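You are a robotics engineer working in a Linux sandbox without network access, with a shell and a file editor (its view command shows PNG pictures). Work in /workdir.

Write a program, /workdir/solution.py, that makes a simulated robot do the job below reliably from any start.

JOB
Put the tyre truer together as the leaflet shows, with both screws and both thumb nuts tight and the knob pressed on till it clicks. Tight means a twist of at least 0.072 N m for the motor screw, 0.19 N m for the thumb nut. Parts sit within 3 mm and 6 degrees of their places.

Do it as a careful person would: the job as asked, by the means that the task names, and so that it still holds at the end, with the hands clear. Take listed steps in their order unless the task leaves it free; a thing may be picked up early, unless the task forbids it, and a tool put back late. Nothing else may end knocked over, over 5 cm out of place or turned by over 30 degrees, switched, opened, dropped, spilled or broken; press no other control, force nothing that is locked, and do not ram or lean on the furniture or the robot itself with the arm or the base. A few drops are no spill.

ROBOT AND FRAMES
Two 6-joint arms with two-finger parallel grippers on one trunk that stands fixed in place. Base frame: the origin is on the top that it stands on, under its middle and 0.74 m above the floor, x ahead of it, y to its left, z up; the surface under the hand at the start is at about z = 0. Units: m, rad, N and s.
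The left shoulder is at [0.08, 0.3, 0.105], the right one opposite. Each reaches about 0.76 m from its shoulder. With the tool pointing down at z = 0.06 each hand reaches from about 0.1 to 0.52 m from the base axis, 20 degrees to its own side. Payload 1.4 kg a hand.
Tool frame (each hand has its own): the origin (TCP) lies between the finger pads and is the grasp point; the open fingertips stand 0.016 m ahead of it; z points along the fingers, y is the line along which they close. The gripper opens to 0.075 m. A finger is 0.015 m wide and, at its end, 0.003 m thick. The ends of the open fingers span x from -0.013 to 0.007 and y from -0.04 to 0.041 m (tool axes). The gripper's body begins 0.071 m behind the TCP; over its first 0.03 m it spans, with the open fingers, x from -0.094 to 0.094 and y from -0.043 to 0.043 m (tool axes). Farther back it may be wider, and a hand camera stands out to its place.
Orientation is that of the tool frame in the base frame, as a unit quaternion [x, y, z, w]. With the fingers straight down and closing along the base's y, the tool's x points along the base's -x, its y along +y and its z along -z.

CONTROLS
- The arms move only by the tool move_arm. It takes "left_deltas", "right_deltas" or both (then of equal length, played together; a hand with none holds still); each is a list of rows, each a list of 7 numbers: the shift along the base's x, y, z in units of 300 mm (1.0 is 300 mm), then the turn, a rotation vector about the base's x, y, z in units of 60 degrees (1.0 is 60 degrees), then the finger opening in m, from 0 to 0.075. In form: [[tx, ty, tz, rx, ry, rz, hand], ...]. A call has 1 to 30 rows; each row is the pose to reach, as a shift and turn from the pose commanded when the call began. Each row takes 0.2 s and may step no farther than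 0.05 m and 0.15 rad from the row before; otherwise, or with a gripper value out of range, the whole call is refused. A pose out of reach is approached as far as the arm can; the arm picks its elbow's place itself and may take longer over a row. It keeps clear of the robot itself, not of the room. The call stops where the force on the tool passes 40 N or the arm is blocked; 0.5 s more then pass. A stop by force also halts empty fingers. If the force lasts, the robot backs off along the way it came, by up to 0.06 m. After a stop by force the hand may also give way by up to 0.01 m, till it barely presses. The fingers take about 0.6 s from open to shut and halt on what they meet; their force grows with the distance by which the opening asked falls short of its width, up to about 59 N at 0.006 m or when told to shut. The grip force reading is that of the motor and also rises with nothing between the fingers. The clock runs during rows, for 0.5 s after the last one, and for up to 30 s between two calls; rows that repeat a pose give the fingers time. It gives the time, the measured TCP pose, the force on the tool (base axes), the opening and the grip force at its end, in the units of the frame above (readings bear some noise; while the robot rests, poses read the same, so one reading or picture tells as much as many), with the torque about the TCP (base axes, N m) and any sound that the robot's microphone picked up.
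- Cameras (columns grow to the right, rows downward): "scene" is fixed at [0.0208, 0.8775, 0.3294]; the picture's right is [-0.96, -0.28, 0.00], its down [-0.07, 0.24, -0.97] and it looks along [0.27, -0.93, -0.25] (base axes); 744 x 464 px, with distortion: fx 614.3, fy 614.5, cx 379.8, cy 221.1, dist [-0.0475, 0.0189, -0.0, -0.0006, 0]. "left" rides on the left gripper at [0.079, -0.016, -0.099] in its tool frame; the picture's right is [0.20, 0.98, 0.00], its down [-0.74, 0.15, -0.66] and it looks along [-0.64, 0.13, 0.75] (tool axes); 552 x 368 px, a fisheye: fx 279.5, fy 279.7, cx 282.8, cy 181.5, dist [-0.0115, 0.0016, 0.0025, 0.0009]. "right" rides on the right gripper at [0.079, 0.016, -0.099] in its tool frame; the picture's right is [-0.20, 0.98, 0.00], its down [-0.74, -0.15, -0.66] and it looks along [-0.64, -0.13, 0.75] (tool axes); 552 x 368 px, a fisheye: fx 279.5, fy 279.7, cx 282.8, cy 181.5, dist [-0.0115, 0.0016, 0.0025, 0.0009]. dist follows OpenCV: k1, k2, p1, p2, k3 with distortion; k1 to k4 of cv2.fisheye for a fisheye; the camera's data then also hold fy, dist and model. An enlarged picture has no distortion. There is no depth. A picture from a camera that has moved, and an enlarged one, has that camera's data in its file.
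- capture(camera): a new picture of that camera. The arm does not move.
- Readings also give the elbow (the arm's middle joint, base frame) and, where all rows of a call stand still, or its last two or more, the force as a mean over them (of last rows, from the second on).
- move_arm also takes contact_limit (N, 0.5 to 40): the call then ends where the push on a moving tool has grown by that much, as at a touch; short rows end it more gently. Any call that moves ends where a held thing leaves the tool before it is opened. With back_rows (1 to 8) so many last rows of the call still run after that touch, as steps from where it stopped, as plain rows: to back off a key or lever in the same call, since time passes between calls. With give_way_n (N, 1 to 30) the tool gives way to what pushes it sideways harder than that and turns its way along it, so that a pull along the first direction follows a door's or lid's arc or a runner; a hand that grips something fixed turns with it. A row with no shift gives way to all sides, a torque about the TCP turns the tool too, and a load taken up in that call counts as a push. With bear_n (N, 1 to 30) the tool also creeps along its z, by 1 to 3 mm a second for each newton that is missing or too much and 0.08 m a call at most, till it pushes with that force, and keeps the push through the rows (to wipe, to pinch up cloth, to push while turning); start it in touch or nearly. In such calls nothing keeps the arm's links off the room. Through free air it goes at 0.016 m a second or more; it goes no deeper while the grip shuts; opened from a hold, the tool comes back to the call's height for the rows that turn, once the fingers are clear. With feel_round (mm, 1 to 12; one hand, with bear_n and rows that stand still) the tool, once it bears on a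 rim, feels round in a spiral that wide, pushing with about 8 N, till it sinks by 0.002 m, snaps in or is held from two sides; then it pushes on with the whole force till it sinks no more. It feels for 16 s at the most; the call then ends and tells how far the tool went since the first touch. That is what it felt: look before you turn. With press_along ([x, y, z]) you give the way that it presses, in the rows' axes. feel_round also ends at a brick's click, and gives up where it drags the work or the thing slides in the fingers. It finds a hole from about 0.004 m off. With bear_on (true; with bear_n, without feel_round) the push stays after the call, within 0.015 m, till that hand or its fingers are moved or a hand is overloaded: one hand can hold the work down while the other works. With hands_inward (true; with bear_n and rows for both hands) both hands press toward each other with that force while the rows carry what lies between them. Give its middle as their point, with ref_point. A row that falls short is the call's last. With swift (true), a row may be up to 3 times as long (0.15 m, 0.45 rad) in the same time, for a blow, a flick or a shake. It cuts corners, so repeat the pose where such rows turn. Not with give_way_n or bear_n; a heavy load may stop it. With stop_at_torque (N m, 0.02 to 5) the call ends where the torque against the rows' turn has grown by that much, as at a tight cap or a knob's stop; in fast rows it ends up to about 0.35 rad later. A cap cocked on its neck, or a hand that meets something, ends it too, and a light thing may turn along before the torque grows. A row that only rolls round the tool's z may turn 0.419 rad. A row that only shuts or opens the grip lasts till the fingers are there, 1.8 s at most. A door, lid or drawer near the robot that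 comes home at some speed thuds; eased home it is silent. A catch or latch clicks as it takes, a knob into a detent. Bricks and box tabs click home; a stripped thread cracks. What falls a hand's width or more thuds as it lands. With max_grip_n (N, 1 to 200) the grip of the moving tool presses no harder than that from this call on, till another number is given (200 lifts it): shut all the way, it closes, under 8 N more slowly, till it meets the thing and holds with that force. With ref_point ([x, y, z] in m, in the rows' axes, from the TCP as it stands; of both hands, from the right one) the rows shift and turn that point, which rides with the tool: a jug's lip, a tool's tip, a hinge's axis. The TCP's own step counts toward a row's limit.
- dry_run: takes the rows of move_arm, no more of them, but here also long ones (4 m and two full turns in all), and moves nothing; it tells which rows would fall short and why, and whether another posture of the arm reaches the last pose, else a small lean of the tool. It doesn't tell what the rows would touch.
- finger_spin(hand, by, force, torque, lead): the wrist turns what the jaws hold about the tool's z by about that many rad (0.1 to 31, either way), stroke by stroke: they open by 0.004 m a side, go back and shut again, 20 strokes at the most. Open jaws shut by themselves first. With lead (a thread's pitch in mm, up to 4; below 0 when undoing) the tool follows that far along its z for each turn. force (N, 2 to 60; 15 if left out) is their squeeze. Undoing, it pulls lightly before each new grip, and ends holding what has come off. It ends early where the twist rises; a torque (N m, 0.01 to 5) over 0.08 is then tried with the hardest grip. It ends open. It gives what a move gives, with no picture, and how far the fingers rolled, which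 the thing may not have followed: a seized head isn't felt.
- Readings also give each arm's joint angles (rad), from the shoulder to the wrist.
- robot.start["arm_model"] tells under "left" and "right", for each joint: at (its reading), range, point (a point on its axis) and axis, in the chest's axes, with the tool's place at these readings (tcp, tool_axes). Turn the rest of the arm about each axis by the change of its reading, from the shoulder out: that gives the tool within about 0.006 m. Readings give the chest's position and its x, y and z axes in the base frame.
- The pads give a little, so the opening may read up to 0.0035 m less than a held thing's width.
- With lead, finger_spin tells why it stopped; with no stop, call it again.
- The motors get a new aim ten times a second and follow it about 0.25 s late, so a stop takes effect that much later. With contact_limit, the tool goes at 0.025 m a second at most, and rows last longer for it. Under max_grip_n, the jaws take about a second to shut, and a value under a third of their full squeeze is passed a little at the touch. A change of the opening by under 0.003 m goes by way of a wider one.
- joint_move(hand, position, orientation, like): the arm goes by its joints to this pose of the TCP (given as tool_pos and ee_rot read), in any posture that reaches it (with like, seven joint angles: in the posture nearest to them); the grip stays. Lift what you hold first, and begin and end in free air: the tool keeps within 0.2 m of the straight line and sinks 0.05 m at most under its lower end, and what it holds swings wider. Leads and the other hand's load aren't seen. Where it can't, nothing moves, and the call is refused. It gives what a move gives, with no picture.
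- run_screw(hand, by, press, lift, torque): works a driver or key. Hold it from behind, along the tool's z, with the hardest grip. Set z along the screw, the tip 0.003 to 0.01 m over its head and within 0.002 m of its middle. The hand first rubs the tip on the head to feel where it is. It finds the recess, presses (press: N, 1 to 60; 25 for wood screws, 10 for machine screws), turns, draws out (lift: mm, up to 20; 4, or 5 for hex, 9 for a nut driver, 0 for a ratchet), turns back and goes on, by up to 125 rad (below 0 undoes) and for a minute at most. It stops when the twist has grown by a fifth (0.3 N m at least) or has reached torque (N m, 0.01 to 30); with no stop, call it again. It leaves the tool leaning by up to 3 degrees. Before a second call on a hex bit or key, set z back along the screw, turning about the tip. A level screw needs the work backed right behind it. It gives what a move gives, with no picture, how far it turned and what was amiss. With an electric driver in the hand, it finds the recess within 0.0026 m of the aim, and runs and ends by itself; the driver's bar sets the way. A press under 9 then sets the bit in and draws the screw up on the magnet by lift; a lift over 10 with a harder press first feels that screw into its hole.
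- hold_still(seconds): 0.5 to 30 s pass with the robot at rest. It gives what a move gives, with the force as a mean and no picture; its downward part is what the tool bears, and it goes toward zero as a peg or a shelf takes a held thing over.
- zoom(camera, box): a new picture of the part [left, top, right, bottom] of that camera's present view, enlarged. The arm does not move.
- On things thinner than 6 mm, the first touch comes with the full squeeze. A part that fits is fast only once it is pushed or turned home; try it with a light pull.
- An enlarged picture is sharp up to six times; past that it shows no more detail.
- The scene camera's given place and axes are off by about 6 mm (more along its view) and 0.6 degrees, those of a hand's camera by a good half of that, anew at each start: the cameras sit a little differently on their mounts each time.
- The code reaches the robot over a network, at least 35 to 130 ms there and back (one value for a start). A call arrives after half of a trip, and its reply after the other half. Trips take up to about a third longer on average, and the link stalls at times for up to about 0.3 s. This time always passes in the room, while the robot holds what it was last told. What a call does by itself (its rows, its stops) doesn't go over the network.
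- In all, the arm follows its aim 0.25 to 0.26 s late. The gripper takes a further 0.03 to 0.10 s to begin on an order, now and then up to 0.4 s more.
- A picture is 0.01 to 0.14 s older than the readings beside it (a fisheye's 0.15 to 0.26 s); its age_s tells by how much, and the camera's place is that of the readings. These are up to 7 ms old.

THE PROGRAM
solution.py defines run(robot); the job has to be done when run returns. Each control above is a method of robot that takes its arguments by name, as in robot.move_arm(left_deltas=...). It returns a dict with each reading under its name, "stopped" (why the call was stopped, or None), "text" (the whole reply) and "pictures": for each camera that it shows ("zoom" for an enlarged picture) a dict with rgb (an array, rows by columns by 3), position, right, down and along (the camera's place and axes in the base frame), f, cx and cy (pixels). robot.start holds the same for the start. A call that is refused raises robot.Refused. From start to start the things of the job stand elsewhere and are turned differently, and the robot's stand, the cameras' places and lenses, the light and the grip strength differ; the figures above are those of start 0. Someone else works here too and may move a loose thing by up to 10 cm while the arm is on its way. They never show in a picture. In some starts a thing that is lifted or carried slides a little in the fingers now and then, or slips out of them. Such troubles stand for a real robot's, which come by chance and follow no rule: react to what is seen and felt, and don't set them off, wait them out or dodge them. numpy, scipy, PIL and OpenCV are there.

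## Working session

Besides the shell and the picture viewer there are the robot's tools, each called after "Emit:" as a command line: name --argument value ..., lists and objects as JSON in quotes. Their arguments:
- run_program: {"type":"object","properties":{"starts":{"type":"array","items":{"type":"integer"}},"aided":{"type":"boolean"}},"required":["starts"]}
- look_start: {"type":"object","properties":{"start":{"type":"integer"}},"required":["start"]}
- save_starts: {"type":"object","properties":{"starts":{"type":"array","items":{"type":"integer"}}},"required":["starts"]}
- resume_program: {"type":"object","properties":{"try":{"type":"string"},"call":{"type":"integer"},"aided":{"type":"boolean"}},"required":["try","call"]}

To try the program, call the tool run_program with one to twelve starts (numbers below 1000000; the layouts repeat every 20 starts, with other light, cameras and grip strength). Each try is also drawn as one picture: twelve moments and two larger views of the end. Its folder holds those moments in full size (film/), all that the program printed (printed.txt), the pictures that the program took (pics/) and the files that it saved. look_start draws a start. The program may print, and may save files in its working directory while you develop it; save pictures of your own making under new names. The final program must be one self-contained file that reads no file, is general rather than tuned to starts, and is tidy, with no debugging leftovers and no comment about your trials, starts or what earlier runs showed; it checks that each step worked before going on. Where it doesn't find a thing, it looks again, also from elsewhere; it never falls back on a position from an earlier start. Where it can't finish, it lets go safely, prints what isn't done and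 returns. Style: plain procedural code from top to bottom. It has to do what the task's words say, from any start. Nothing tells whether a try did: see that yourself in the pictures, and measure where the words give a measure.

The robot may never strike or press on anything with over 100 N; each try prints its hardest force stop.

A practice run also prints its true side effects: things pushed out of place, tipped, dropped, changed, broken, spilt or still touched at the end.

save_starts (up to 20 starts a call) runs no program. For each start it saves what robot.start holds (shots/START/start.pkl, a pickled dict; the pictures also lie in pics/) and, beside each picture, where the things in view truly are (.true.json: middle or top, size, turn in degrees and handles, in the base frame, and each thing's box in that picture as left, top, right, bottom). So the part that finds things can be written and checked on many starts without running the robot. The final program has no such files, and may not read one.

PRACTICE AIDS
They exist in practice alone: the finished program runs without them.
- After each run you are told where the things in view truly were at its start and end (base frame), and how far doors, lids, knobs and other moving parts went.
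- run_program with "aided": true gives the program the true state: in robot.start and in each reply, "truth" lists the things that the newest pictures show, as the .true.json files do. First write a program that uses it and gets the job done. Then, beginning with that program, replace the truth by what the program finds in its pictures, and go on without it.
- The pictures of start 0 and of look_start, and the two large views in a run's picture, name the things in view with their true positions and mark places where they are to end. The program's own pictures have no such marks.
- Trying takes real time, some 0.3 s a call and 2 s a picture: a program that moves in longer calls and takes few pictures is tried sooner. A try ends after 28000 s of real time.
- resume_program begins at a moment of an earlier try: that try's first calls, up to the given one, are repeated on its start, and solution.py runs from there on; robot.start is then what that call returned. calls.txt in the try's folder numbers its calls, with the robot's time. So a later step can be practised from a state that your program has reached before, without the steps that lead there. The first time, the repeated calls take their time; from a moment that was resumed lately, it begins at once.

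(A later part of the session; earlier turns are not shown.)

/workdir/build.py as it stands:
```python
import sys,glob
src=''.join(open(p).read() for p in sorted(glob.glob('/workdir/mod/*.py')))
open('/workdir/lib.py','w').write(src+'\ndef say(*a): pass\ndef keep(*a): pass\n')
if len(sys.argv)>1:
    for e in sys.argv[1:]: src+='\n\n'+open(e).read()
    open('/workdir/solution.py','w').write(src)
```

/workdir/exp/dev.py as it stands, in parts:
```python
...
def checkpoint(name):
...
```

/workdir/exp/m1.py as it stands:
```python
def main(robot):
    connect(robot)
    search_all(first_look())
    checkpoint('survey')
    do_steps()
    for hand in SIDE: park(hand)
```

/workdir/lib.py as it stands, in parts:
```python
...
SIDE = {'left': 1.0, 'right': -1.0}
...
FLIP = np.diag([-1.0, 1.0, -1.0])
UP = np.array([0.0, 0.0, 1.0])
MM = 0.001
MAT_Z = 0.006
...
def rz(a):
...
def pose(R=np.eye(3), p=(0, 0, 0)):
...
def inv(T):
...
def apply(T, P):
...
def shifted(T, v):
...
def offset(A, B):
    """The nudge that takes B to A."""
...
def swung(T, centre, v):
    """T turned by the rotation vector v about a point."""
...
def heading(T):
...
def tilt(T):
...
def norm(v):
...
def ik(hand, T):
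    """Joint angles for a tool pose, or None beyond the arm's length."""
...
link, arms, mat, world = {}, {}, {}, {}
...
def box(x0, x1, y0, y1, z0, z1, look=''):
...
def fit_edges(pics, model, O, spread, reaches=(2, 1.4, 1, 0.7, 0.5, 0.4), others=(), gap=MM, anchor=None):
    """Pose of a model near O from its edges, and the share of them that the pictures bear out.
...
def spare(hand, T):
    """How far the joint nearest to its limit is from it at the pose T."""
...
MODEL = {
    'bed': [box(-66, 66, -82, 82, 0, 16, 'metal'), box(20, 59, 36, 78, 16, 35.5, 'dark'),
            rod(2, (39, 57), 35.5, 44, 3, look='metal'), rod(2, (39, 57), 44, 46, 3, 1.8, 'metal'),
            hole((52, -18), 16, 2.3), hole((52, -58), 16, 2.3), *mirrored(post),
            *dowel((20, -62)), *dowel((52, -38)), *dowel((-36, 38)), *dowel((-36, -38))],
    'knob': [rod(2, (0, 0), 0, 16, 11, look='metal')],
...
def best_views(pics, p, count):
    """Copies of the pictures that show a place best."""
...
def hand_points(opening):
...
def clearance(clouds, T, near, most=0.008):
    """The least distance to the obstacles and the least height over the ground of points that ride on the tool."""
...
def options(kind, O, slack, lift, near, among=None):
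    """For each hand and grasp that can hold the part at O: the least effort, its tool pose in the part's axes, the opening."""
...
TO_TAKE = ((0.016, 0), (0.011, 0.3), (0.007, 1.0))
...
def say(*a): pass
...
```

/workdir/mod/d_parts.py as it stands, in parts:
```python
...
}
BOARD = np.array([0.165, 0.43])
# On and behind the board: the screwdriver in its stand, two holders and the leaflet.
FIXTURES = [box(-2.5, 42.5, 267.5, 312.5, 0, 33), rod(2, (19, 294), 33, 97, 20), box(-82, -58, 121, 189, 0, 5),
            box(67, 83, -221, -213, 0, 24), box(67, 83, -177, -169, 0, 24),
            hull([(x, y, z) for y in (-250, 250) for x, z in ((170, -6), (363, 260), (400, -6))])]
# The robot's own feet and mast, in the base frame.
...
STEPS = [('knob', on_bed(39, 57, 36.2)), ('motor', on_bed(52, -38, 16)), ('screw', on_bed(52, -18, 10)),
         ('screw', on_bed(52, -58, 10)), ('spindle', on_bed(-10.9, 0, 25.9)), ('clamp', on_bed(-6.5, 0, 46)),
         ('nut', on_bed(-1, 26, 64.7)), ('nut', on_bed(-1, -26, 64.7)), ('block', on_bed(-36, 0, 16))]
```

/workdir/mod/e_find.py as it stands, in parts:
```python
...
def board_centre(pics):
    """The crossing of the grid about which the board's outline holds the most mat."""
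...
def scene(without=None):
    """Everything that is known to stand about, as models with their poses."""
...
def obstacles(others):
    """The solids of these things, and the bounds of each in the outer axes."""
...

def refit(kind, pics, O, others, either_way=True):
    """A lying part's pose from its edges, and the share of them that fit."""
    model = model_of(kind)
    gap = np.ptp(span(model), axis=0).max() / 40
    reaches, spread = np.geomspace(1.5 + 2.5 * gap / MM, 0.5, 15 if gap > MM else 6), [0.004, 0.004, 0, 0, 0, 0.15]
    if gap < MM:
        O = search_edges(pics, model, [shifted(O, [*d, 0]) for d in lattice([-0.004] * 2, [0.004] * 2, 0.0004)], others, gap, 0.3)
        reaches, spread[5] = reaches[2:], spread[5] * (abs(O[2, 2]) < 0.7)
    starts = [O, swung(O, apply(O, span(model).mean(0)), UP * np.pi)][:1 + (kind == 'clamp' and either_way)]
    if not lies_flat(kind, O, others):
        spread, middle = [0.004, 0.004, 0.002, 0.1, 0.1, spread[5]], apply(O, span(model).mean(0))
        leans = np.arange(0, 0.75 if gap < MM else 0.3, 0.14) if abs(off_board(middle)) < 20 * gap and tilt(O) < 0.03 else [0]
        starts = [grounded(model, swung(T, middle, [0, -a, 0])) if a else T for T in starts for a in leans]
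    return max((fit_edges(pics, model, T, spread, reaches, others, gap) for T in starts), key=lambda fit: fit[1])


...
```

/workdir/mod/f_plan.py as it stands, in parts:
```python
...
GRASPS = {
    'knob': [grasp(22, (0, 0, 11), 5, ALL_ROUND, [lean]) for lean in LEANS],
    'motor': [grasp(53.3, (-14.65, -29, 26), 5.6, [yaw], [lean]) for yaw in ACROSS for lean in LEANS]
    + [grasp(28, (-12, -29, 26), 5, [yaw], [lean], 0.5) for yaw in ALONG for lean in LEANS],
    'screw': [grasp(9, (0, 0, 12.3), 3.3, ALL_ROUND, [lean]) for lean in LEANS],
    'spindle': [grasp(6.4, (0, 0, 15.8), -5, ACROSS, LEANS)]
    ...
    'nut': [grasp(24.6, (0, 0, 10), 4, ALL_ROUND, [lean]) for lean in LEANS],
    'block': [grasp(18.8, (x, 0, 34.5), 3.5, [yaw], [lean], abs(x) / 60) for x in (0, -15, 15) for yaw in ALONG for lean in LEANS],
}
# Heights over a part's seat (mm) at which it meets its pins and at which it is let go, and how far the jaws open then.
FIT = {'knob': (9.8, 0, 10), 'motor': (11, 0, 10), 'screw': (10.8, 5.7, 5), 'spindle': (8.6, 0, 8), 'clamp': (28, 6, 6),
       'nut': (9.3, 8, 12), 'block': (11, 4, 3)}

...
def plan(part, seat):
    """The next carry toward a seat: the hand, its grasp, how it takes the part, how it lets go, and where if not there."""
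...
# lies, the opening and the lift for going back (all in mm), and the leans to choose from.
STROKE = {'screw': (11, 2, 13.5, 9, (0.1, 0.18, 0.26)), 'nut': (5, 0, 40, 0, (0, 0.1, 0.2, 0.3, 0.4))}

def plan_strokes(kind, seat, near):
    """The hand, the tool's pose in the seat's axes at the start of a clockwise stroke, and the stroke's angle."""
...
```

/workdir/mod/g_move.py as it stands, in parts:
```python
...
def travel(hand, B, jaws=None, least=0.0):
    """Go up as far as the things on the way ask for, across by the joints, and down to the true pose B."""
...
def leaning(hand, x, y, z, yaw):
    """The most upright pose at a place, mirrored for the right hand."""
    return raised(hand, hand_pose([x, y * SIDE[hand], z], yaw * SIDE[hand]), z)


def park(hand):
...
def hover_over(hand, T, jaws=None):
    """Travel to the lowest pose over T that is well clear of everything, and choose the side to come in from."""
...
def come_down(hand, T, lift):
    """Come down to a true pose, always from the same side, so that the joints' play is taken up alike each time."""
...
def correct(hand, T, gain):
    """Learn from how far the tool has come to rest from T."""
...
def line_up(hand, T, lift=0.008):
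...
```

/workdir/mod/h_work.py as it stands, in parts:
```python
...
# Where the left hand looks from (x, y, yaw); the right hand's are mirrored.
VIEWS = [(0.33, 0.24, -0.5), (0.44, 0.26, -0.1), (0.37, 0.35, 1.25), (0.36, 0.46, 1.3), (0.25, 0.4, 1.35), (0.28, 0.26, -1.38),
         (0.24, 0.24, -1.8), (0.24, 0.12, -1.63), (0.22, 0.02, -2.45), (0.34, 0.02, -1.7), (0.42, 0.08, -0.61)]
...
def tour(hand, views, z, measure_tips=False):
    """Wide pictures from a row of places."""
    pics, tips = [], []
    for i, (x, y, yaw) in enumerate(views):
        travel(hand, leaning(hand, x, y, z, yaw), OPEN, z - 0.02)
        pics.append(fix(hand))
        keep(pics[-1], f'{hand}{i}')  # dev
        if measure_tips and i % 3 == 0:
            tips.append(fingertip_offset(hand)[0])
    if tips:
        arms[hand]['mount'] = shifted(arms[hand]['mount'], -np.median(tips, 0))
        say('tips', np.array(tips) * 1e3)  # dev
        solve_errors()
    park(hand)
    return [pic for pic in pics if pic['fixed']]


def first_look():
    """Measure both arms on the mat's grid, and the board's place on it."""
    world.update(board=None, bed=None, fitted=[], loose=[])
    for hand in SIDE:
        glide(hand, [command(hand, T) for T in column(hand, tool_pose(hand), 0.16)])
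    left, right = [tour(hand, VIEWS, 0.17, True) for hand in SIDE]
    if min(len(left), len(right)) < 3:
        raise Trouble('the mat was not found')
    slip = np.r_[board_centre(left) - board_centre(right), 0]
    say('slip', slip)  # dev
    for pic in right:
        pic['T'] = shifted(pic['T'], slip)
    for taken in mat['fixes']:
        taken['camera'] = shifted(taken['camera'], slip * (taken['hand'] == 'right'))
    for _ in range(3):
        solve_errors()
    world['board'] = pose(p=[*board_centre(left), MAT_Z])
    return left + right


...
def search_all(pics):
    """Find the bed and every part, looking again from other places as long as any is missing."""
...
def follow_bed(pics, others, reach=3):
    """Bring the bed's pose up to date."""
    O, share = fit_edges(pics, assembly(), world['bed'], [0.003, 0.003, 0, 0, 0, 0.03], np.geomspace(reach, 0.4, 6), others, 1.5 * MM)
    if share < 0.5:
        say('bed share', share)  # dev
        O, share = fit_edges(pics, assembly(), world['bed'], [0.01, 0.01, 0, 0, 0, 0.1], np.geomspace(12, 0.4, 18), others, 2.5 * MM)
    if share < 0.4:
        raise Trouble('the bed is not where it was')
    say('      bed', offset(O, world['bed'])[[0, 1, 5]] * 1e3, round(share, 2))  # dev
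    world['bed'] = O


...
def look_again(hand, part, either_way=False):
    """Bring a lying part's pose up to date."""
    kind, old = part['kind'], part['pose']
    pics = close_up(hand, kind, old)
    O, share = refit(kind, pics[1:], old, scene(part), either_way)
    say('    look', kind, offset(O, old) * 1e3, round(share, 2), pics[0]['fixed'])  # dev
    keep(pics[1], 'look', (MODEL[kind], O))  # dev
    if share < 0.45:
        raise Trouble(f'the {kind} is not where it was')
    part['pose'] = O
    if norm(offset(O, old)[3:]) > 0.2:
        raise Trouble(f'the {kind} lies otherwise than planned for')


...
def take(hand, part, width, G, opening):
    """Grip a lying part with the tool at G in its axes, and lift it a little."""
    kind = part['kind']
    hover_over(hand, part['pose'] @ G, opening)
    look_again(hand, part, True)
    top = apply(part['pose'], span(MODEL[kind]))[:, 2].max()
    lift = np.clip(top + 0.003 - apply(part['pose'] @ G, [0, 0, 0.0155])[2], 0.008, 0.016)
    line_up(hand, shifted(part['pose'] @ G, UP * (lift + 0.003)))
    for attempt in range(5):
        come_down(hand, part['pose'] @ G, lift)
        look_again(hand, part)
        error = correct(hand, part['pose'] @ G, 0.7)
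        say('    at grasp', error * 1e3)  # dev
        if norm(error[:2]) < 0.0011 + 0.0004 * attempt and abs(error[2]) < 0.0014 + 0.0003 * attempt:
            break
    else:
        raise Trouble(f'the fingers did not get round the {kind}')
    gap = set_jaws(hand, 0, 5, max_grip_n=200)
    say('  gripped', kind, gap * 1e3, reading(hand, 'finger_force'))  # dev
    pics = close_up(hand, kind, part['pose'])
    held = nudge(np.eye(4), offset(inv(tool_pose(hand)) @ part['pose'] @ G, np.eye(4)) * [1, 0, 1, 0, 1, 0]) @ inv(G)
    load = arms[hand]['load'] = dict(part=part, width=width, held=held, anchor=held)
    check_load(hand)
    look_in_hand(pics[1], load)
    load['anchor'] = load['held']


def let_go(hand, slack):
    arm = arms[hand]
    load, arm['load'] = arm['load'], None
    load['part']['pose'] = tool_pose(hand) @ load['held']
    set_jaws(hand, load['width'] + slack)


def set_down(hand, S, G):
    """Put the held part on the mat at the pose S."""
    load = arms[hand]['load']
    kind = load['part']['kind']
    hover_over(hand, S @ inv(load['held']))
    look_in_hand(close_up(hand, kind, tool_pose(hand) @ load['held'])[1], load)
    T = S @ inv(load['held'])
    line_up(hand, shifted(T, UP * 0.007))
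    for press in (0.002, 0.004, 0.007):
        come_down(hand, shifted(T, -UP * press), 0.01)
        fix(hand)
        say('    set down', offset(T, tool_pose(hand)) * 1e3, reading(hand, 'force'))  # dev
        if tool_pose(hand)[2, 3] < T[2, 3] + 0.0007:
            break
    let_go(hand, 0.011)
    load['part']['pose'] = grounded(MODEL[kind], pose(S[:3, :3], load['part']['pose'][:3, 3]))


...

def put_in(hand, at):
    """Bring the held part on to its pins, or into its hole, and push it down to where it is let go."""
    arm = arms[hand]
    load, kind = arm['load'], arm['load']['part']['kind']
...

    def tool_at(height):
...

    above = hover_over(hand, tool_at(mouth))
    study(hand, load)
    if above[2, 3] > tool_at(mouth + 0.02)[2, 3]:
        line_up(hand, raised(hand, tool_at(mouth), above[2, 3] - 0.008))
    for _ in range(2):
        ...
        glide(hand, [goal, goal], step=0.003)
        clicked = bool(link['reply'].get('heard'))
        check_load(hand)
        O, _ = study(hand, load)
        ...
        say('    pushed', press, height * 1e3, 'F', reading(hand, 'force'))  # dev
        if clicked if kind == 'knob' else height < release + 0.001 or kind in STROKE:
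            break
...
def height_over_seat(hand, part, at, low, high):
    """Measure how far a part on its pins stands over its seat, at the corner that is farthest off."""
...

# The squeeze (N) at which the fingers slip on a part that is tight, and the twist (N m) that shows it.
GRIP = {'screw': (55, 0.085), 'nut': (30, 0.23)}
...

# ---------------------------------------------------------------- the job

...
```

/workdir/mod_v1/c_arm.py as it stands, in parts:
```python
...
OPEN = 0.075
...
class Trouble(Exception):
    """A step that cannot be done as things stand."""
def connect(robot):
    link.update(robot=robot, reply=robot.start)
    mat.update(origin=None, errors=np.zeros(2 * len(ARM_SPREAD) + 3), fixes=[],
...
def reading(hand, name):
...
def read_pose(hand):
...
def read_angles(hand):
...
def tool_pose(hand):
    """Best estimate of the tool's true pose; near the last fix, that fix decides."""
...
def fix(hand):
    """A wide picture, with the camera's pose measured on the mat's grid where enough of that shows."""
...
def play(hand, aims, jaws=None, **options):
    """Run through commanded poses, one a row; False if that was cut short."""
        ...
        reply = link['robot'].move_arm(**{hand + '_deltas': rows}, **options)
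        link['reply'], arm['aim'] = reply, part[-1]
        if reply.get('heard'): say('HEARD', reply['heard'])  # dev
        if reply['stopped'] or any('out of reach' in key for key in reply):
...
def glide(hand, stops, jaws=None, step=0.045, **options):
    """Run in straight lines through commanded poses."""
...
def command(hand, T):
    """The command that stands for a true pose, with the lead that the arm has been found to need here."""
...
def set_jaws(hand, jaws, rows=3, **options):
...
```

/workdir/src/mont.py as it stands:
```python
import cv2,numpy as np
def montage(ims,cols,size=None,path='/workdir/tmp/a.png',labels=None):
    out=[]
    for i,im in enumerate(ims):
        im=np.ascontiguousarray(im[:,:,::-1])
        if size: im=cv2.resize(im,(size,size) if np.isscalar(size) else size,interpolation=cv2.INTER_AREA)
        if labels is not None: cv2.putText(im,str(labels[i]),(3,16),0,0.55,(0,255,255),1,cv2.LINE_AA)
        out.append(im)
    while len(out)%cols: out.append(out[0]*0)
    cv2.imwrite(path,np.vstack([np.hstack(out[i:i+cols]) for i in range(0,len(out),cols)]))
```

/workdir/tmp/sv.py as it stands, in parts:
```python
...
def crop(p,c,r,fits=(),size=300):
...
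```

```bash
cd /workdir && cp -r mod mod_v2 && python - <<'E'
import re
def sub(path,a,b):
    s=open(path).read();assert s.count(a)==1,(path,a,s.count(a));open(path,'w').write(s.replace(a,b))
# seats
sub('mod/d_parts.py',"on_bed(-6.5, 0, 46)","on_bed(-6.5, 0, 47.8)")
sub('mod/d_parts.py',"('nut', on_bed(-1, 26, 64.7)), ('nut', on_bed(-1, -26, 64.7))","('nut', on_bed(-1, 26, 67)), ('nut', on_bed(-1, -26, 67))")
sub('mod/f_plan.py',"'clamp': (28, 6, 6),\n       'nut': (9.3, 8, 12)","'clamp': (26.2, 4.2, 6),\n       'nut': (7, 5.7, 12)")
sub('mod/f_plan.py',"'nut': (5, 0, 40, 0,","'nut': (5, -3, 40, 0,")
sub('mod/d_parts.py',"# On and behind the board: the screwdriver in its stand, two holders and the leaflet.","# On and round the board: the screwdriver in its stand, three holders, the leaflet and the walls.")
sub('mod/d_parts.py',"(400, -6))])]","(400, -6))]),\n            box(-400, 500, -700, -590, -6, 900), box(370, 500, -700, 700, -6, 900)]")
sub('mod/d_parts.py',"BOARD = np","""# A point on the axis of each round part, and that axis.
ROUND = {'knob': ((0, 0, 0), UP), 'screw': ((0, 0, 0), UP), 'nut': ((0, 0, 0), UP), 'spindle': ((0, 0, 15.8 * MM), (1, 0, 0))}
BOARD = np""")
# sounds
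sub('mod/c_arm.py',"link.update(robot=robot, reply=robot.start)","link.update(robot=robot, reply=robot.start, heard='')")
sub('mod/c_arm.py',"        link['reply'], arm['aim'] = reply, part[-1]\n","        link.update(reply=reply, heard=link['heard'] + str(reply.get('heard') or ''))\n        arm['aim'] = part[-1]\n")
# round parts
sub('mod/e_find.py',"def refit(","""def untwisted(kind, O, like):
    \"\"\"A round part's pose, turned about its own axis to lie nearest to another.\"\"\"
    if kind not in ROUND:
        return O
    axis = O[:3, :3] @ ROUND[kind][1]
    return swung(O, apply(O, ROUND[kind][0]), axis * (offset(like, O)[3:] @ axis))


def refit(""")
sub('mod/e_find.py',"    return max((fit_edges(pics, model, T, spread, reaches, others, gap) for T in starts), key=lambda fit: fit[1])\n",
"    found, share = max((fit_edges(pics, model, T, spread, reaches, others, gap) for T in starts), key=lambda fit: fit[1])\n    return untwisted(kind, found, O), share\n")
# parking and views keep off the wall
sub('mod/g_move.py','''    """The most upright pose at a place, mirrored for the right hand."""
''','''    """The most upright pose at a place, mirrored for the right hand and kept over the board."""
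    y = min(y, 0.46 if world['board'] is None else 0.41 + world['board'][1, 3] * SIDE[hand])
''')
E
python - <<'E'
s=open('/workdir/mod/h_work.py').read()
def sub(a,b):
    global s
    assert s.count(a)==1,(a,s.count(a));s=s.replace(a,b)
sub("(0.36, 0.46, 1.3)","(0.36, 0.49, 1.3)")
sub("""        travel(hand, leaning(hand, x, y, z, yaw), OPEN, z - 0.02)
""","""        try:
            travel(hand, leaning(hand, x, y, z, yaw), OPEN, z - 0.02)
        except Trouble:
            continue
""")
sub("""    left, right = [tour(hand, VIEWS, 0.17, True) for hand in SIDE]
    if min(len(left), len(right)) < 3:
        raise Trouble('the mat was not found')
    slip = np.r_[board_centre(left) - board_centre(right), 0]
""","""    left = tour('left', VIEWS, 0.17, True)
    world['board'] = pose(p=[*board_centre(left), MAT_Z])
    right = tour('right', VIEWS, 0.17, True)
    slip = np.r_[board_centre(left) - board_centre(right), 0]
""")
sub("""    world['board'] = pose(p=[*board_centre(left), MAT_Z])
    return left + right
""","""    return left + right
""")
sub("""    park(hand)
    return [pic for pic in pics if pic['fixed']]
""","""    park(hand)
    if sum(pic['fixed'] for pic in pics) < 3:
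        raise Trouble('the mat was not found')
    return [pic for pic in pics if pic['fixed']]
""")
sub('''    """Bring a lying part's pose up to date."""
''','''    """Bring a lying part's pose up to date; False if it is turned otherwise than it was."""
''')
sub("""    if norm(offset(O, old)[3:]) > 0.2:
        raise Trouble(f'the {kind} lies otherwise than planned for')
""","""    return norm(offset(O, old)[3:]) < 0.2
""")
sub('''    """Grip a lying part with the tool at G in its axes, and lift it a little."""''','''    """Grip a lying part with the tool at G in its axes; False if it lies otherwise than planned for."""''')
sub("    look_again(hand, part, True)\n","    if not look_again(hand, part, True):\n        return False\n")
sub("        look_again(hand, part)\n","        if not look_again(hand, part):\n            return False\n")
sub("    load['anchor'] = load['held']\n\n","    load['anchor'] = load['held']\n    return True\n\n")
sub("def set_down(hand, S, G):","def set_down(hand, S):")
sub("""        clicked = bool(link['reply'].get('heard'))
""","")
sub("        if clicked if kind == 'knob' else","        if clicked() if kind == 'knob' else")
sub("    let_go(hand, slack)\n    return clicked\n","    let_go(hand, slack)\n")
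sub("""    above = hover_over(hand, tool_at(mouth))
""","""    above = hover_over(hand, tool_at(mouth))
    link['heard'] = ''
""")
sub("def put_in(hand, at):",'''def clicked():
    return 'snap' in link['heard'] or 'click' in link['heard']


def put_in(hand, at):''')
a=s.index("# The squeeze (N) at which the fingers slip");b=s.index("# ---------------------------------------------------------------- the job")
s=s[:a]+'''# The squeeze (N) for running a part down and the twist (N m) that ends a stroke; then, for drawing it tight,
# the angle of a step, the twist over that of free running that is enough, and how often it has to be felt.
TWIST = {'screw': (55, 0.1, 0.1, 0.09, 3), 'nut': (30, 0.15, 0.025, 0.27, 1)}


def twist(hand):
    return reading(hand, 'wrist_torque')[2]


def draw_tight(hand, aims, enough, times):
    """Turn on step by step with the hardest grip; True once the twist has been high enough so many times."""
    set_jaws(hand, 0, 2, max_grip_n=200)
    for aim in aims:
        if not play(hand, [aim]):
            return False
        say('      snug', reading(hand, 'wrist_torque'), 'F', reading(hand, 'force'), 'gap', reading(hand, 'finger_gap') * 1e3, 'lag', offset(aim, read_pose(hand))[5] * 1e3)  # dev
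        times -= twist(hand) > enough
        if not times:
            return True
    return False


def swing_back(hand, arc, lift):
    """Go back with open jaws, lift over the poses of a stroke, and down to the first of them."""
    back = [command(hand, shifted(T, UP * lift)) for T in arc[::-1]]
    down = [command(hand, shifted(arc[0], UP * lift * u)) for u in ((1, 0.7, 0.4, 0.2, 0, 0) if lift else (0,))]
    for _ in range(3):
        here = int(np.argmin([norm(offset(T, arms[hand]['aim'])[3:]) for T in back]))
        if glide(hand, [back[here], *back[here:], *down]):
            return
    raise Trouble('the arm was stopped on its way')


def tighten(part, at):
    """Turn a screw or a nut down stroke by stroke, and draw it tight."""
    kind = part['kind']
    (opening, lift), height = np.array(STROKE[kind][2:4]) * MM, FIT[kind][1] * MM
    squeeze, ending, step, enough, times = TWIST[kind]
    strokes = plan_strokes(kind, world['bed'] @ at, obstacles(scene(part)))
    if strokes is None:
        raise Trouble(f'no hand can turn the {kind}')
    hand, G, sweep = strokes
    say('strokes', hand, np.degrees(sweep), 'lean', np.arccos(-G[2, 2]), 'yaw', np.degrees(heading(world['bed'] @ at @ G @ pose(FLIP))))  # dev
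    arm, press = arms[hand], 0.001 if kind == 'screw' else 0.003

    def arc(up=0.0, angles=np.linspace(0, sweep, int(sweep / 0.135) + 2)):
        rise = np.clip(height - 0.0015, -0.0005, 0.003) if kind == 'screw' else max(height, 0)
        return [shifted(world['bed'] @ at @ pose(rz(-a)) @ G, UP * (rise + up)) for a in angles]

    hover_over(hand, arc()[0], opening)
    height = height_over_seat(hand, part, at, -0.002, FIT[kind][0] * MM + 0.002)
    line_up(hand, arc(0.012)[0])
    come_down(hand, arc()[0], 0.012)
    usual, heights, free, resisted = arm['lead'].copy(), [], [0.06], False
    while len(heights) < 9 or heights[-9] - height > 0.0003:
        height = height_over_seat(hand, part, at, height - 0.0015, height + 0.001)
        heights.append(height)
        for _ in range(3):
            error = correct(hand, arc()[0], 0.5)
            arm['lead'] = usual + np.clip(arm['lead'] - usual, -0.0025, 0.0025)
            say('    start', error * 1e3, 'lead', arms[hand]['lead'][:3] * 1e3, 'F', reading(hand, 'force'), 'lag', (read_angles(hand) - ik(hand, arm['aim'])) * 1e3)  # dev
            if norm(error[:2]) < 0.003 and -0.002 < error[2] < 0.0025:
                break
            come_down(hand, arc()[0], 0.008)
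            fix(hand)
        low, stalled = height < 0.0018, len(heights) > 2 and heights[-3] - height < 0.0002
        if low and (resisted or stalled):
            aims = [command(hand, T) for T in arc(-press / 2, np.arange(0, sweep, step)[1:30])]
            tight, resisted = draw_tight(hand, aims, np.median(free) + enough, times), False
            say('  snugged', tight, 'height', round(height * 1e3, 2), 'free', np.median(free))  # dev
            if tight:
                set_jaws(hand, opening, 2)
                return
        else:
            aims = [arm['aim']] * 2 + [command(hand, T) for T in arc(-press)[1:]]
            whole = glide(hand, aims + aims[-1:], 0, max_grip_n=squeeze, stop_at_torque=ending if low else 0.3)
            resisted = not whole or twist(hand) > np.median(free) + 0.07
            free += [twist(hand)] * (not resisted)
            say('  stroke', len(heights), 'height', round(height * 1e3, 2), 'twist', reading(hand, 'wrist_torque'), 'F', reading(hand, 'force'), 'gap', reading(hand, 'finger_gap') * 1e3, reading(hand, 'finger_force'), 't', link['reply']['t'])  # dev
        set_jaws(hand, opening, 2)
        swing_back(hand, arc(), lift)
    raise Trouble(f'the {kind} did not get tight')


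# ---------------------------------------------------------------- the job

def carry(part, at):
    """Take a part to its seat, or to a place on the mat where it can be taken better; the hand that put it in, if any."""
    kind = part['kind']
    route = plan(part, world['bed'] @ at)
    if route is None:
        raise Trouble(f'no hand can take the {kind}')
    hand, i, (_, G, opening), (_, H, _), stage = route
    say('PLAN', kind, hand, i, round(route[2][0], 1), round(route[3][0], 1), 'stage', stage is not None and stage[:3, 3] * 1e3, 't', link['reply']['t'])  # dev
    if not take(hand, part, GRASPS[kind][i]['width'], G, opening):
        return None
    load = arms[hand]['load']
    load['held'] = load['anchor'] = load['held'] @ G @ inv(H)
    load['origin'] = tool_pose(hand) @ load['held']
    if stage is not None:
        set_down(hand, stage)
        return None
    put_in(hand, at)
    return hand


def fit(kind, at):
    """One of the leaflet's steps, or what is left to do of it."""
    for _ in range(8):
        part = world['started'] or next((part for part in world['loose'] if part['kind'] == kind), None)
        if part is None:
            raise Trouble(f'no {kind} was found')
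        if world['started']:
            tighten(part, at)
            break
        hand = carry(part, at)
        if hand and kind in STROKE:
            world['started'] = part
        elif hand:
            glide(hand, [shifted(arms[hand]['aim'], UP * 0.012)] * 2)
            height = height_over_seat(hand, part, at, -0.002, FIT[kind][0] * MM + 0.002)
            if clicked() if kind == 'knob' else height < 0.0025:
                break
    else:
        raise Trouble(f'the {kind} could not be seated')
    world.update(started=None, loose=[other for other in world['loose'] if other is not part])
    world['fitted'].append((kind, at))


def free_hands():
    """Put back what the hands hold, and take them out of the way."""
    for hand, arm in arms.items():
        if arm['load']:
            set_down(hand, arm['load']['origin'])
        elif not arm['parked']:
            set_jaws(hand, max(arm['jaws'], reading(hand, 'finger_gap') + 0.004))
    for hand in SIDE:
        park(hand)


def start_afresh():
    """Find everything anew."""
    free_hands()
    pics = [pic for hand in SIDE for pic in tour(hand, VIEWS, 0.17)]
    on_bed = world['started'] and inv(world['bed']) @ world['started']['pose']
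    world.update(bed=None, loose=[world['started']] if world['started'] else [])
    search_all(pics)
    if world['started']:
        world['started']['pose'] = world['bed'] @ on_bed


def do_steps():
    for kind, at in STEPS[len(world['fitted']):]:
        for attempt in range(3):
            try:
                fit(kind, at)
                break
            except Trouble as trouble:
                say('TROUBLE', trouble)  # dev
                if attempt == 2 or 'seated' in str(trouble) or 'tight' in str(trouble): raise  # dev
                start_afresh()
        checkpoint(f'step{len(world["fitted"])}')  # dev
'''
sub("world.update(board=None, bed=None, fitted=[], loose=[])","world.update(board=None, bed=None, fitted=[], loose=[], started=None)")
sub("""    if share < 0.4:
        raise Trouble(f'the {kind} is not on its pins')
""","""    if share < 0.4:
        world['started'] = None
        raise Trouble(f'the {kind} is not on its pins')
""")
open('/workdir/mod/h_work.py','w').write(s)
E
python build.py && cd tmp && python pl.py 'range(20)' 1 | cut -c1-700
```

```text
 0 bed [385.08  77.14] | knob [l0 0.0 l0y1 -> 0.5 l0y75] | motor [l1 0.5 l9y-109 -> 0.3 l9y-0] | screw [l1 0.1 l9y60 -> 2.3 l9y15] stroke left l6y82 180 | screw [l0 0.8 l0y30 -> 1.9 l0y75] stroke left l15y45 158 | spindle [r0 0.3 l1y93 -> 0.9 l17y-0] | clamp [l25 0.3 l10y-8 -> 0.8 l17y90] | nut [r0 0.0 l0y5 -> 0.4 l0y0] [l1 0.2 l9y-60 -> 0.2 l9y-30] stroke left l6y82 195 | nut [r3 0.5 l17y16 -> 0.8 l17y45] stroke left l6y67 195 | block [r0 0.0 l0y-9 -> 0.3 l0y30] [l14 1.0 l0y30 -> 2.8 l0y-90] 3s
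 1 bed [331.  -73.6] | knob [r0 0.0 l2y-4 -> 0.5 l0y-60] | motor [l1 0.3 l9y-26 -> 0.4 l9y60] [r1 0.7 l9y60 -> 0.1 l9y0] | screw [l4 0.2 l17y-148 -> 2.9 l17y60] stroke right l6y90 172 | screw [r0 0.0 l0y0 -> 1.2 l0y-75] stroke right l6y98 188 | spindle [r0 0.2 l1y83 -> 0.1 l0y0] | clamp [r7 0.2 l0y81 -> 0.2 l0y90] | nut [r0 0.1 l0y5 -> 0.1 l0y-60] stroke right l0y158 195 | nut [r0 0.0 l0y-0 -> 0.1 l0y-75] stroke right l0y150 195 | block [r0 0.0 l0y-63 -> 0.3 l0y-90] [r35 0.3 l0y90 -> 2.7 l0y90] 4s
 2 bed [372.94 -35.48] | knob [l0 0.0 l0y54 -> 0.7 l0y-149] | motor [l8 0.4 l9y-45 -> 0.3 l9y-90] [l3 0.2 l17y90 -> 1.7 l17y1] | screw [l3 1.0 l17y-30 -> 3.1 l17y-104] stroke right l10y91 120 | screw [r0 0.0 l0y0 -> 1.4 l0y-74] stroke right l6y98 188 | spindle [r0 0.5 l16y3 -> 0.3 l9y1] | clamp [r38 0.4 l18y-28 -> 0.6 l17y91] | nut [l2 0.1 l9y64 -> 0.4 l9y-149] stroke left l6y61 195 | nut [r2 0.2 l9y-135 -> 0.3 l9y151] stroke right l6y121 165 | block [r35 0.3 l5y28 -> 3.1 l0y91] 3s
 3 bed [371.08 -24.95] | knob [l0 0.0 l0y3 -> 0.7 l0y-150] | motor [l3 0.2 l17y62 -> 1.6 l17y-0] | screw [r4 1.4 l17y165 -> 2.5 l17y-75] stroke right l6y90 172 | screw [l3 0.8 l17y-15 -> 3.4 l17y-45] stroke right l6y97 188 | spindle [r0 0.3 l8y-41 -> 0.3 l9y-0] | clamp [r32 0.4 l17y-33 -> 1.1 l17y-90] | nut [r2 0.1 l9y-70 -> 0.4 l9y-75] stroke left l6y45 180 | nut [r2 1.3 l9y-90 -> 0.2 l9y-75] stroke right l6y150 195 | block [r35 0.5 l0y-112 -> 3.0 l0y90] 3s
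 4 bed [ 381.01 -126.76] | knob [r0 0.5 l0y160 -> 0.6 l0y-75] | motor [l14 1.0 l0y-132 -> 0.8 l0y0] [r1 1.1 l9y90 -> 0.2 l9y-0] | screw [r0 0.2 l0y-0 -> 1.3 l0y-15] stroke right l6y90 180 | screw [r0 0.4 l0y150 -> 1.3 l0y-75] stroke right l6y97 195 | spindle [r0 0.2 l0y-27 -> 0.1 l0y-0] | clamp [r7 0.0 l3y44 -> 0.3 l0y90] | nut [r0 0.3 l0y113 -> 0.1 l0y-75] stroke right l0y150 195 | nut [r0 0.0 l0y2 -> 0.1 l0y-75] stroke right l0y142 195 | block [r28 0.6 l0y29 -> 3.0 l0y-90] 3s
 5 bed [328.54  72.73] | knob [l0 0.1 l0y27 -> 0.3 l0y-75] | motor [l0 0.0 l0y-79 -> 0.2 l0y-0] | screw [l0 0.0 l0y45 -> 1.3 l0y-15] stroke left l6y75 172 | screw [l0 0.5 l0y45 -> 1.4 l0y-0] stroke left l6y75 195 | spindle [l0 0.0 l1y-16 -> 0.1 l0y-0] | clamp [r38 0.4 l17y64 -> 0.8 l17y90] | nut [l0 0.9 l1y36 -> 0.1 l0y-90] stroke left l0y82 195 | nut [l0 0.2 l0y-7 -> 0.1 l0y15] stroke left l0y75 195 | block [r8 0.3 l8y59 -> 0.4 l9y-0] [l28 0.7 l0y180 -> 2.8 l0y-90] 4s
 6 bed [377.93 -26.68] | knob [l0 0.3 l22y-2 -> 0.7 l0y60] | motor [l7 0.1 l0y80 -> 1.0 l0y180] [r1 0.1 l9y-0 -> 0.3 l9y-0] | screw [l4 0.6 l17y-135 -> 2.9 l17y60] stroke right l6y90 172 | screw [r0 0.2 l0y0 -> 1.4 l0y-75] stroke right l6y97 180 | spindle [r0 0.0 l1y19 -> 0.3 l9y-0] | clamp [r8 0.0 l9y61 -> 0.5 l9y90] | nut [r2 0.4 l9y-105 -> 0.4 l9y150] stroke left l6y67 195 | nut [r0 0.1 l0y-7 -> 0.2 l0y-75] stroke right l0y150 195 | block [r0 0.2 l0y27 -> 0.3 l0y-90] [r35 0.3 l0y90 -> 2.8 l0y90] 4s
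 7 bed [365.78   4.55] | knob [l0 0.2 l0y3 -> 0.5 l0y-90] | motor [r1 0.2 l8y152 -> 0.4 l9y-0] | screw [l0 1.1 l0y-120 -> 2.1 l0y15] stroke left l6y45 142 | screw [l0 0.0 l0y15 -> 1.9 l0y60] stroke left l10y52 195 | spindle [r0 0.1 l1y-87 -> 0.3 l9y-0] | clamp [r0 0.0 l0y14 -> 0.3 l0y-60] [l1 0.7 l9y-60 -> 0.5 l9y-90] | nut [r2 0.4 l9y120 -> 0.6 l9y-75] stroke left l0y67 195 | nut [r2 0.1 l9y-1 -> 0.3 l9y-75] stroke left l6y60 195 | block [r35 0.3 l0y104 -> 3.1 l0y90] 4s
 8 bed [374.66  22.34] | knob [l0 0.0 l0y3 -> 0.5 l0y60] | motor [l1 0.0 l8y-114 -> 0.5 l9y-0] | screw [l1 0.1 l9y60 -> 2.5 l9y15] stroke left l10y30 135 | screw [r0 0.6 l0y-45 -> 1.5 l0y-75] stroke right l6y97 172 | spindle [r0 0.3 l1y118 -> 0.4 l9y-0] | clamp [r0 0.1 l0y60 -> 0.3 l0y-60] [l1 0.6 l9y-60 -> 0.5 l9y-90] | nut [l0 0.0 l1y9 -> 0.3 l0y75] stroke left l6y75 195 | nut [r4 0.1 l10y7 -> 0.5 l17y-75] stroke right l6y150 195 | block [r0 0.3 l0y2 -> 0.3 l0y-120] [r35 0.3 l0y60 -> 3.3 l0y90] 4s
 9 bed [339.29 -62.03] | knob [l0 0.0 l0y4 -> 0.6 l0y59] | motor [l7 0.2 l0y-74 -> 0.4 l0y-90] [r1 1.1 l9y90 -> 0.2 l9y-1] | screw [r0 0.4 l0y105 -> 1.3 l0y-16] stroke right l6y89 172 | screw [r0 0.1 l0y30 -> 1.2 l0y-76] stroke right l6y97 188 | spindle [r0 0.0 l1y147 -> 0.1 l0y-1] | clamp [r0 0.1 l0y22 -> 0.3 l0y90] [r7 0.0 l0y-90 -> 0.3 l0y89] | nut [r0 0.0 l0y33 -> 0.2 l0y-61] stroke right l0y157 195 | nut [r0 0.1 l0y-0 -> 0.1 l0y-76] stroke right l0y157 195 | block [r35 0.3 l0y-12 -> 2.7 l0y89] 4s
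10 bed [318.64  15.01] | knob [l0 0.0 l0y-4 -> 0.4 l0y-90] | motor [l1 0.2 l9y-96 -> 0.3 l9y0] | screw [l0 0.0 l0y0 -> 1.5 l0y15] stroke right l6y90 158 | screw [r0 0.5 l0y-75 -> 1.3 l0y-60] stroke left l6y68 195 | spindle [r0 0.2 l17y116 -> 0.2 l9y0] | clamp [r8 0.0 l9y-57 -> 0.4 l9y90] | nut [r2 0.0 l9y161 -> 0.4 l9y-60] stroke left l0y68 195 | nut [r0 0.0 l0y1 -> 0.2 l0y-60] stroke left l0y68 195 | block [r35 0.3 l0y33 -> 2.8 l0y90] 4s
11 bed [376.24  79.74] | knob [l0 0.0 l0y2 -> 0.4 l0y-89] | motor [l1 0.1 l9y86 -> 0.3 l9y1] | screw [l0 0.1 l0y1 -> 1.6 l0y16] stroke left l6y84 180 | screw [l0 0.1 l0y-0 -> 1.6 l0y76] stroke left l6y76 195 | spindle [r0 0.1 l1y44 -> 0.8 l17y1] | clamp [r0 0.0 l0y-63 -> 0.3 l0y-60] [l1 0.3 l9y-60 -> 0.4 l9y-89] | nut [r0 0.1 l0y-9 -> 0.4 l0y0] [l0 0.2 l0y0 -> 0.1 l0y76] stroke left l0y84 195 | nut [l0 0.0 l0y4 -> 0.2 l0y76] stroke left l0y76 195 | block [r9 0.6 l9y104 -> 0.4 l9y30] [l14 0.6 l0y-150 -> 2.8 l0y-89] 5s
12 bed [375.05 -20.27] | knob [l0 0.0 l0y-92 -> 0.6 l0y60] | motor [r1 0.7 l8y-46 -> 0.3 l9y-0] | screw [l4 0.2 l17y-135 -> 2.9 l17y60] stroke right l6y90 165 | screw [l2 0.4 l9y90 -> 3.1 l9y75] stroke right l6y97 180 | spindle [r0 0.3 l8y14 -> 0.3 l9y-0] | clamp [r8 0.1 l15y10 -> 0.5 l9y90] | nut [r2 0.0 l9y-115 -> 0.4 l9y150] stroke left l6y67 195 | nut [r0 0.0 l0y-6 -> 0.2 l0y150] stroke right l6y157 195 | block [r35 0.3 l0y7 -> 2.8 l0y90] 4s
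13 bed [321.03 -74.17] | knob [r0 0.0 l0y-0 -> 0.5 l0y-60] | motor [l7 0.0 l0y-61 -> 0.4 l0y-90] [r1 0.7 l9y90 -> 0.1 l9y0] | screw [l4 0.5 l17y90 -> 2.9 l17y60] stroke right l6y90 172 | screw [r0 0.2 l0y0 -> 1.2 l0y-75] stroke right l6y98 188 | spindle [r0 0.0 l1y-2 -> 0.1 l0y0] | clamp [r7 0.0 l0y90 -> 0.2 l0y90] | nut [r0 0.0 l0y36 -> 0.1 l0y-60] stroke right l0y158 195 | nut NONE at [0.14 0.03 0.  ] stroke right l0y158 195 | block [r35 0.3 l1y51 -> 2.7 l0y90] 4s
14 bed [327.19  25.72] | knob [l0 0.1 l0y56 -> 0.4 l0y-90] | motor [l1 1.7 l9y-11 -> 0.3 l9y-0] | screw [l0 0.0 l0y1 -> 1.5 l0y15] stroke right l6y90 165 | screw [r0 0.2 l0y166 -> 1.3 l0y-75] stroke left l6y67 195 | spindle [r0 0.1 l0y88 -> 0.3 l9y-0] | clamp [r38 0.4 l17y-96 -> 0.6 l17y90] | nut [l0 0.0 l0y-74 -> 0.1 l0y60] stroke left l0y75 195 | nut [r2 0.1 l9y-109 -> 0.3 l9y-75] stroke left l6y67 195 | block NONE at [ 0.4  -0.37  0.01] 4s
15 bed [372.17 -26.31] | knob [l0 0.4 l0y66 -> 0.6 l0y75] | motor [l3 0.2 l17y-43 -> 1.6 l17y-0] | screw [l4 0.2 l17y-150 -> 3.1 l17y75] stroke right l6y90 172 | screw [r0 0.0 l0y-0 -> 1.4 l0y-75] stroke right l6y97 180 | spindle [r0 0.1 l0y-16 -> 0.3 l9y-0] | clamp [r8 0.1 l9y61 -> 0.5 l9y90] | nut [r2 0.2 l9y109 -> 0.5 l9y150] stroke left l6y52 195 | nut [r0 0.0 l0y10 -> 0.2 l0y-75] stroke right l6y150 195 | block [r35 0.3 l0y-21 -> 2.8 l0y90] 4s
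16 bed [380.6  -80.46] | knob [l2 0.3 l9y52 -> 1.3 l9y75] | motor [r0 0.2 l11y12 -> 0.2 l0y-0] | screw [l0 0.0 l0y59 -> 0.4 l0y0] [r0 0.1 l0y0 -> 1.4 l0y-15] stroke right l6y90 172 | screw [r2 0.9 l9y-90 -> 1.8 l9y-90] stroke right l6y97 188 | spindle [r0 0.3 l8y53 -> 0.2 l0y-0] | clamp [r8 0.1 l8y93 -> 0.4 l9y90] | nut [r1 0.0 l9y-12 -> 0.3 l9y45] stroke right l6y150 195 | nut [r0 0.0 l0y-1 -> 0.1 l0y-75] stroke right l0y150 195 | block [r21 0.9 l0y-127 -> 2.8 l0y90] 4s
17 bed [379.32  19.41] | knob [l0 0.2 l0y1 -> 0.5 l0y60] | motor [r1 0.4 l15y54 -> 0.9 l9y-0] | screw [l1 0.0 l9y-14 -> 2.5 l9y15] stroke left l10y30 135 | screw [r0 0.0 l0y-0 -> 1.6 l0y-75] stroke right l10y105 158 | spindle [r0 0.1 l1y-97 -> 0.5 l17y-0] | clamp [l1 1.1 l9y84 -> 0.6 l9y-90] | nut [l0 0.0 l0y-7 -> 0.3 l0y-150] stroke left l6y75 195 | nut [r2 0.1 l8y114 -> 0.4 l9y-75] stroke left l6y67 195 | block [r7 0.0 l0y-53 -> 0.3 l0y-0] [l28 1.2 l0y180 -> 3.0 l0y-90] 4s
18 bed [377.08 -21.64] | knob [l0 0.0 l0y2 -> 0.6 l0y75] | motor [r1 0.3 l8y85 -> 0.3 l9y0] | screw [r1 0.9 l9y60 -> 2.3 l9y15] stroke right l6y90 165 | screw [r0 0.0 l0y0 -> 1.4 l0y-75] stroke right l6y98 180 | spindle [r0 0.1 l1y-68 -> 0.3 l9y0] | clamp [r8 0.2 l16y20 -> 0.7 l9y90] | nut [r3 0.2 l17y-42 -> 0.5 l17y45] stroke left l6y68 195 | nut [l2 0.1 l9y78 -> 0.7 l9y-165] stroke right l6y150 195 | block [r35 0.3 l0y-84 -> 2.9 l0y90] 4s
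19 bed [320.58  23.49] | knob [l0 0.5 l0y53 -> 0.4 l0y-88] | motor [l0 0.1 l0y74 -> 0.2 l0y2] | screw [l0 0.3 l0y-180 -> 1.4 l0y2] stroke right l6y92 158 | screw [r0 0.0 l0y0 -> 1.3 l0y-58] stroke left l6y69 195 | spindle [r0 0.1 l1y-58 -> 0.3 l9y2] | clamp [r0 0.0 l0y94 -> 0.3 l0y150] [r8 0.1 l9y-30 -> 0.6 l9y92] | nut [r2 0.1 l9y-99 -> 0.4 l9y-58] stroke left l0y69 195 | nut [r0 0.0 l0y6 -> 0.2 l0y-58] stroke left l0y69 195 | block [r35 0.3 l0y85 -> 2.9 l0y92] 5s
```

```bash
cd /workdir/tmp && cat > t.py <<'E'
from sv import *
def setup(n):
    s=pickle.load(open(f'/workdir/data/sv/state{n}.pkl','rb'));arms.update(s['arms']);mat.update(s['mat'])
    if n in(4,8,13):mat['errors']*=0
    world.update(pickle.load(open(f'/workdir/data/sv/world{n}.pkl','rb')))
setup(14)
part=[p for p in world['loose'] if p['kind']=='block'][0];world['fitted']=STEPS[:8];world['loose']=[part]
near=obstacles(scene(part));seat=world['bed']@STEPS[8][1]
print({k:round(v[0],1) for k,v in options('block',part['pose'],TO_TAKE,0.025,near).items()})
print({k:round(v[0],1) for k,v in options('block',shifted(seat,UP*0.004),[(0.003,0)],0.019,near).items()})
for i in (0,7,14,21,28,35):
    T=shifted(seat,UP*0.004)@GRASPS['block'][i]['poses'][0];print(i,clearance(hand_points(0.0218),T,near),spare('left',T),spare('right',T))
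setup(13)
part=[p for p in world['loose'] if p['kind']=='nut'][1];print(part['pose'],np.degrees(tilt(part['pose'])),world['board'][:2,3])
near=obstacles(scene(part))
for i in range(7):
  for h in SIDE:
    r=[(spare(h,part['pose']@G),*clearance(hand_points(0.035),part['pose']@G,near)) for G in GRASPS['nut'][i]['poses']]
    print(i,h,[(j,round(a,2),round(b*1e3,1),round(c*1e3,1)) for j,(a,b,c) in enumerate(r) if a>0.05 and b>0.0007])
L=load(13);ims=[crop(p,part['pose'][:3,3]+[0,0,.007],0.03,[(MODEL['nut'],part['pose'])],300) for p in best_views(L,part['pose'][:3,3],4)];montage(ims,4)
E
python t.py 2>&1 | sed 's/np.float64//g' | cut -c1-420
```

```text
{('right', 0): (0.1), ('right', 1): (0.1), ('right', 2): (0.6), ('right', 3): (0.3), ('right', 5): (0.5), ('right', 6): (0.8), ('right', 9): (0.6), ('right', 11): (0.5), ('right', 14): (0.3), ('right', 15): (0.4), ('right', 16): (0.6), ('right', 17): (0.5), ('right', 19): (0.7), ('right', 20): (1.0), ('right', 23): (0.6), ('right', 25): (0.5), ('right', 28): (0.4), ('right', 29): (0.4), ('right', 31): (0.5), ('right'
{('left', 14): (2.8), ('left', 28): (2.8)}
0 ((-0.0015364099890190584), (0.05000000001210659)) 0.2909357345563536 -0.30074480137204374
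7 ((-0.0015364099890191052), (0.050000000012097874)) -0.3214028147474135 0.08574162811011284
14 ((0.000800000000058268), (0.05000000001230085)) 0.3134923485802903 -0.3260625301934814
21 ((0.0008000000000583235), (0.050000000012292135)) -0.28799378233832185 0.036597587723695715
28 ((0.000800000000058268), (0.0500000000119123)) 0.2650128737299927 -0.2738892877263224
35 ((0.0008000000000583235), (0.050000000011903585)) -0.3527042617900369 0.12624989589142763
[[ 0.85  0.12 -0.51  0.14]
 [-0.06  0.99  0.13  0.03]
 [ 0.52 -0.09  0.85  0.  ]
 [ 0.    0.    0.    1.  ]] 31.895388053605032 [ 0.31 -0.07]
0 left []
0 right []
1 left []
1 right []
2 left []
2 right []
3 left []
3 right []
4 left []
4 right []
5 left []
5 right []
6 left [(14, (0.59), (3.4), (-0.5))]
6 right [(14, (0.06), (3.4), (-0.5))]
```

View /workdir/tmp/a.png

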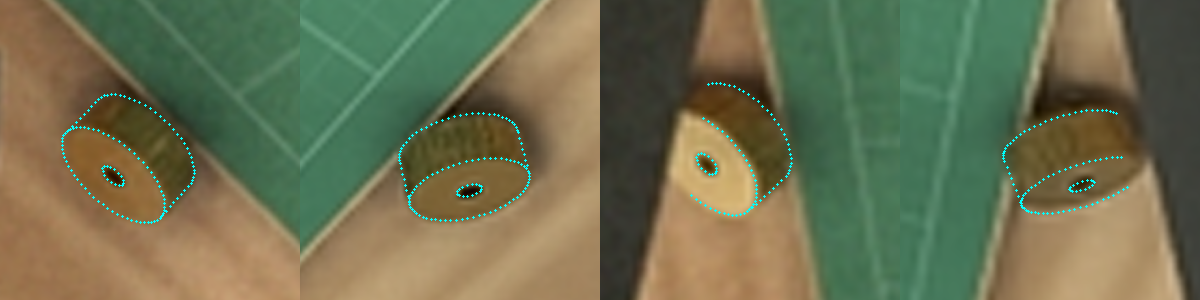

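```bash
cd /workdir && sed -i "s/grasp(18.8, (x, 0, 34.5), 3.5,/grasp(18.8, (x, 0, 35.5), 3,/; s/'block': (11, 4, 3)/'block': (11, 5, 3)/" mod/f_plan.py
python build.py exp/dev.py exp/m1.py && cd tmp && python pl.py '[0,5,14,17]' 1 | sed 's/.*| block/block/'
```

```text
block [r0 0.0 l0y-9 -> 0.3 l0y30] [l14 1.0 l0y30 -> 2.5 l0y-90] 4s
block [r36 0.6 l8y59 -> 3.0 l9y90] 4s
block [r0 0.1 l1y43 -> 0.3 l0y-60] [r36 0.3 l9y120 -> 2.9 l9y90] 5s
block [r36 0.3 l9y-53 -> 3.0 l9y90] 4s
```

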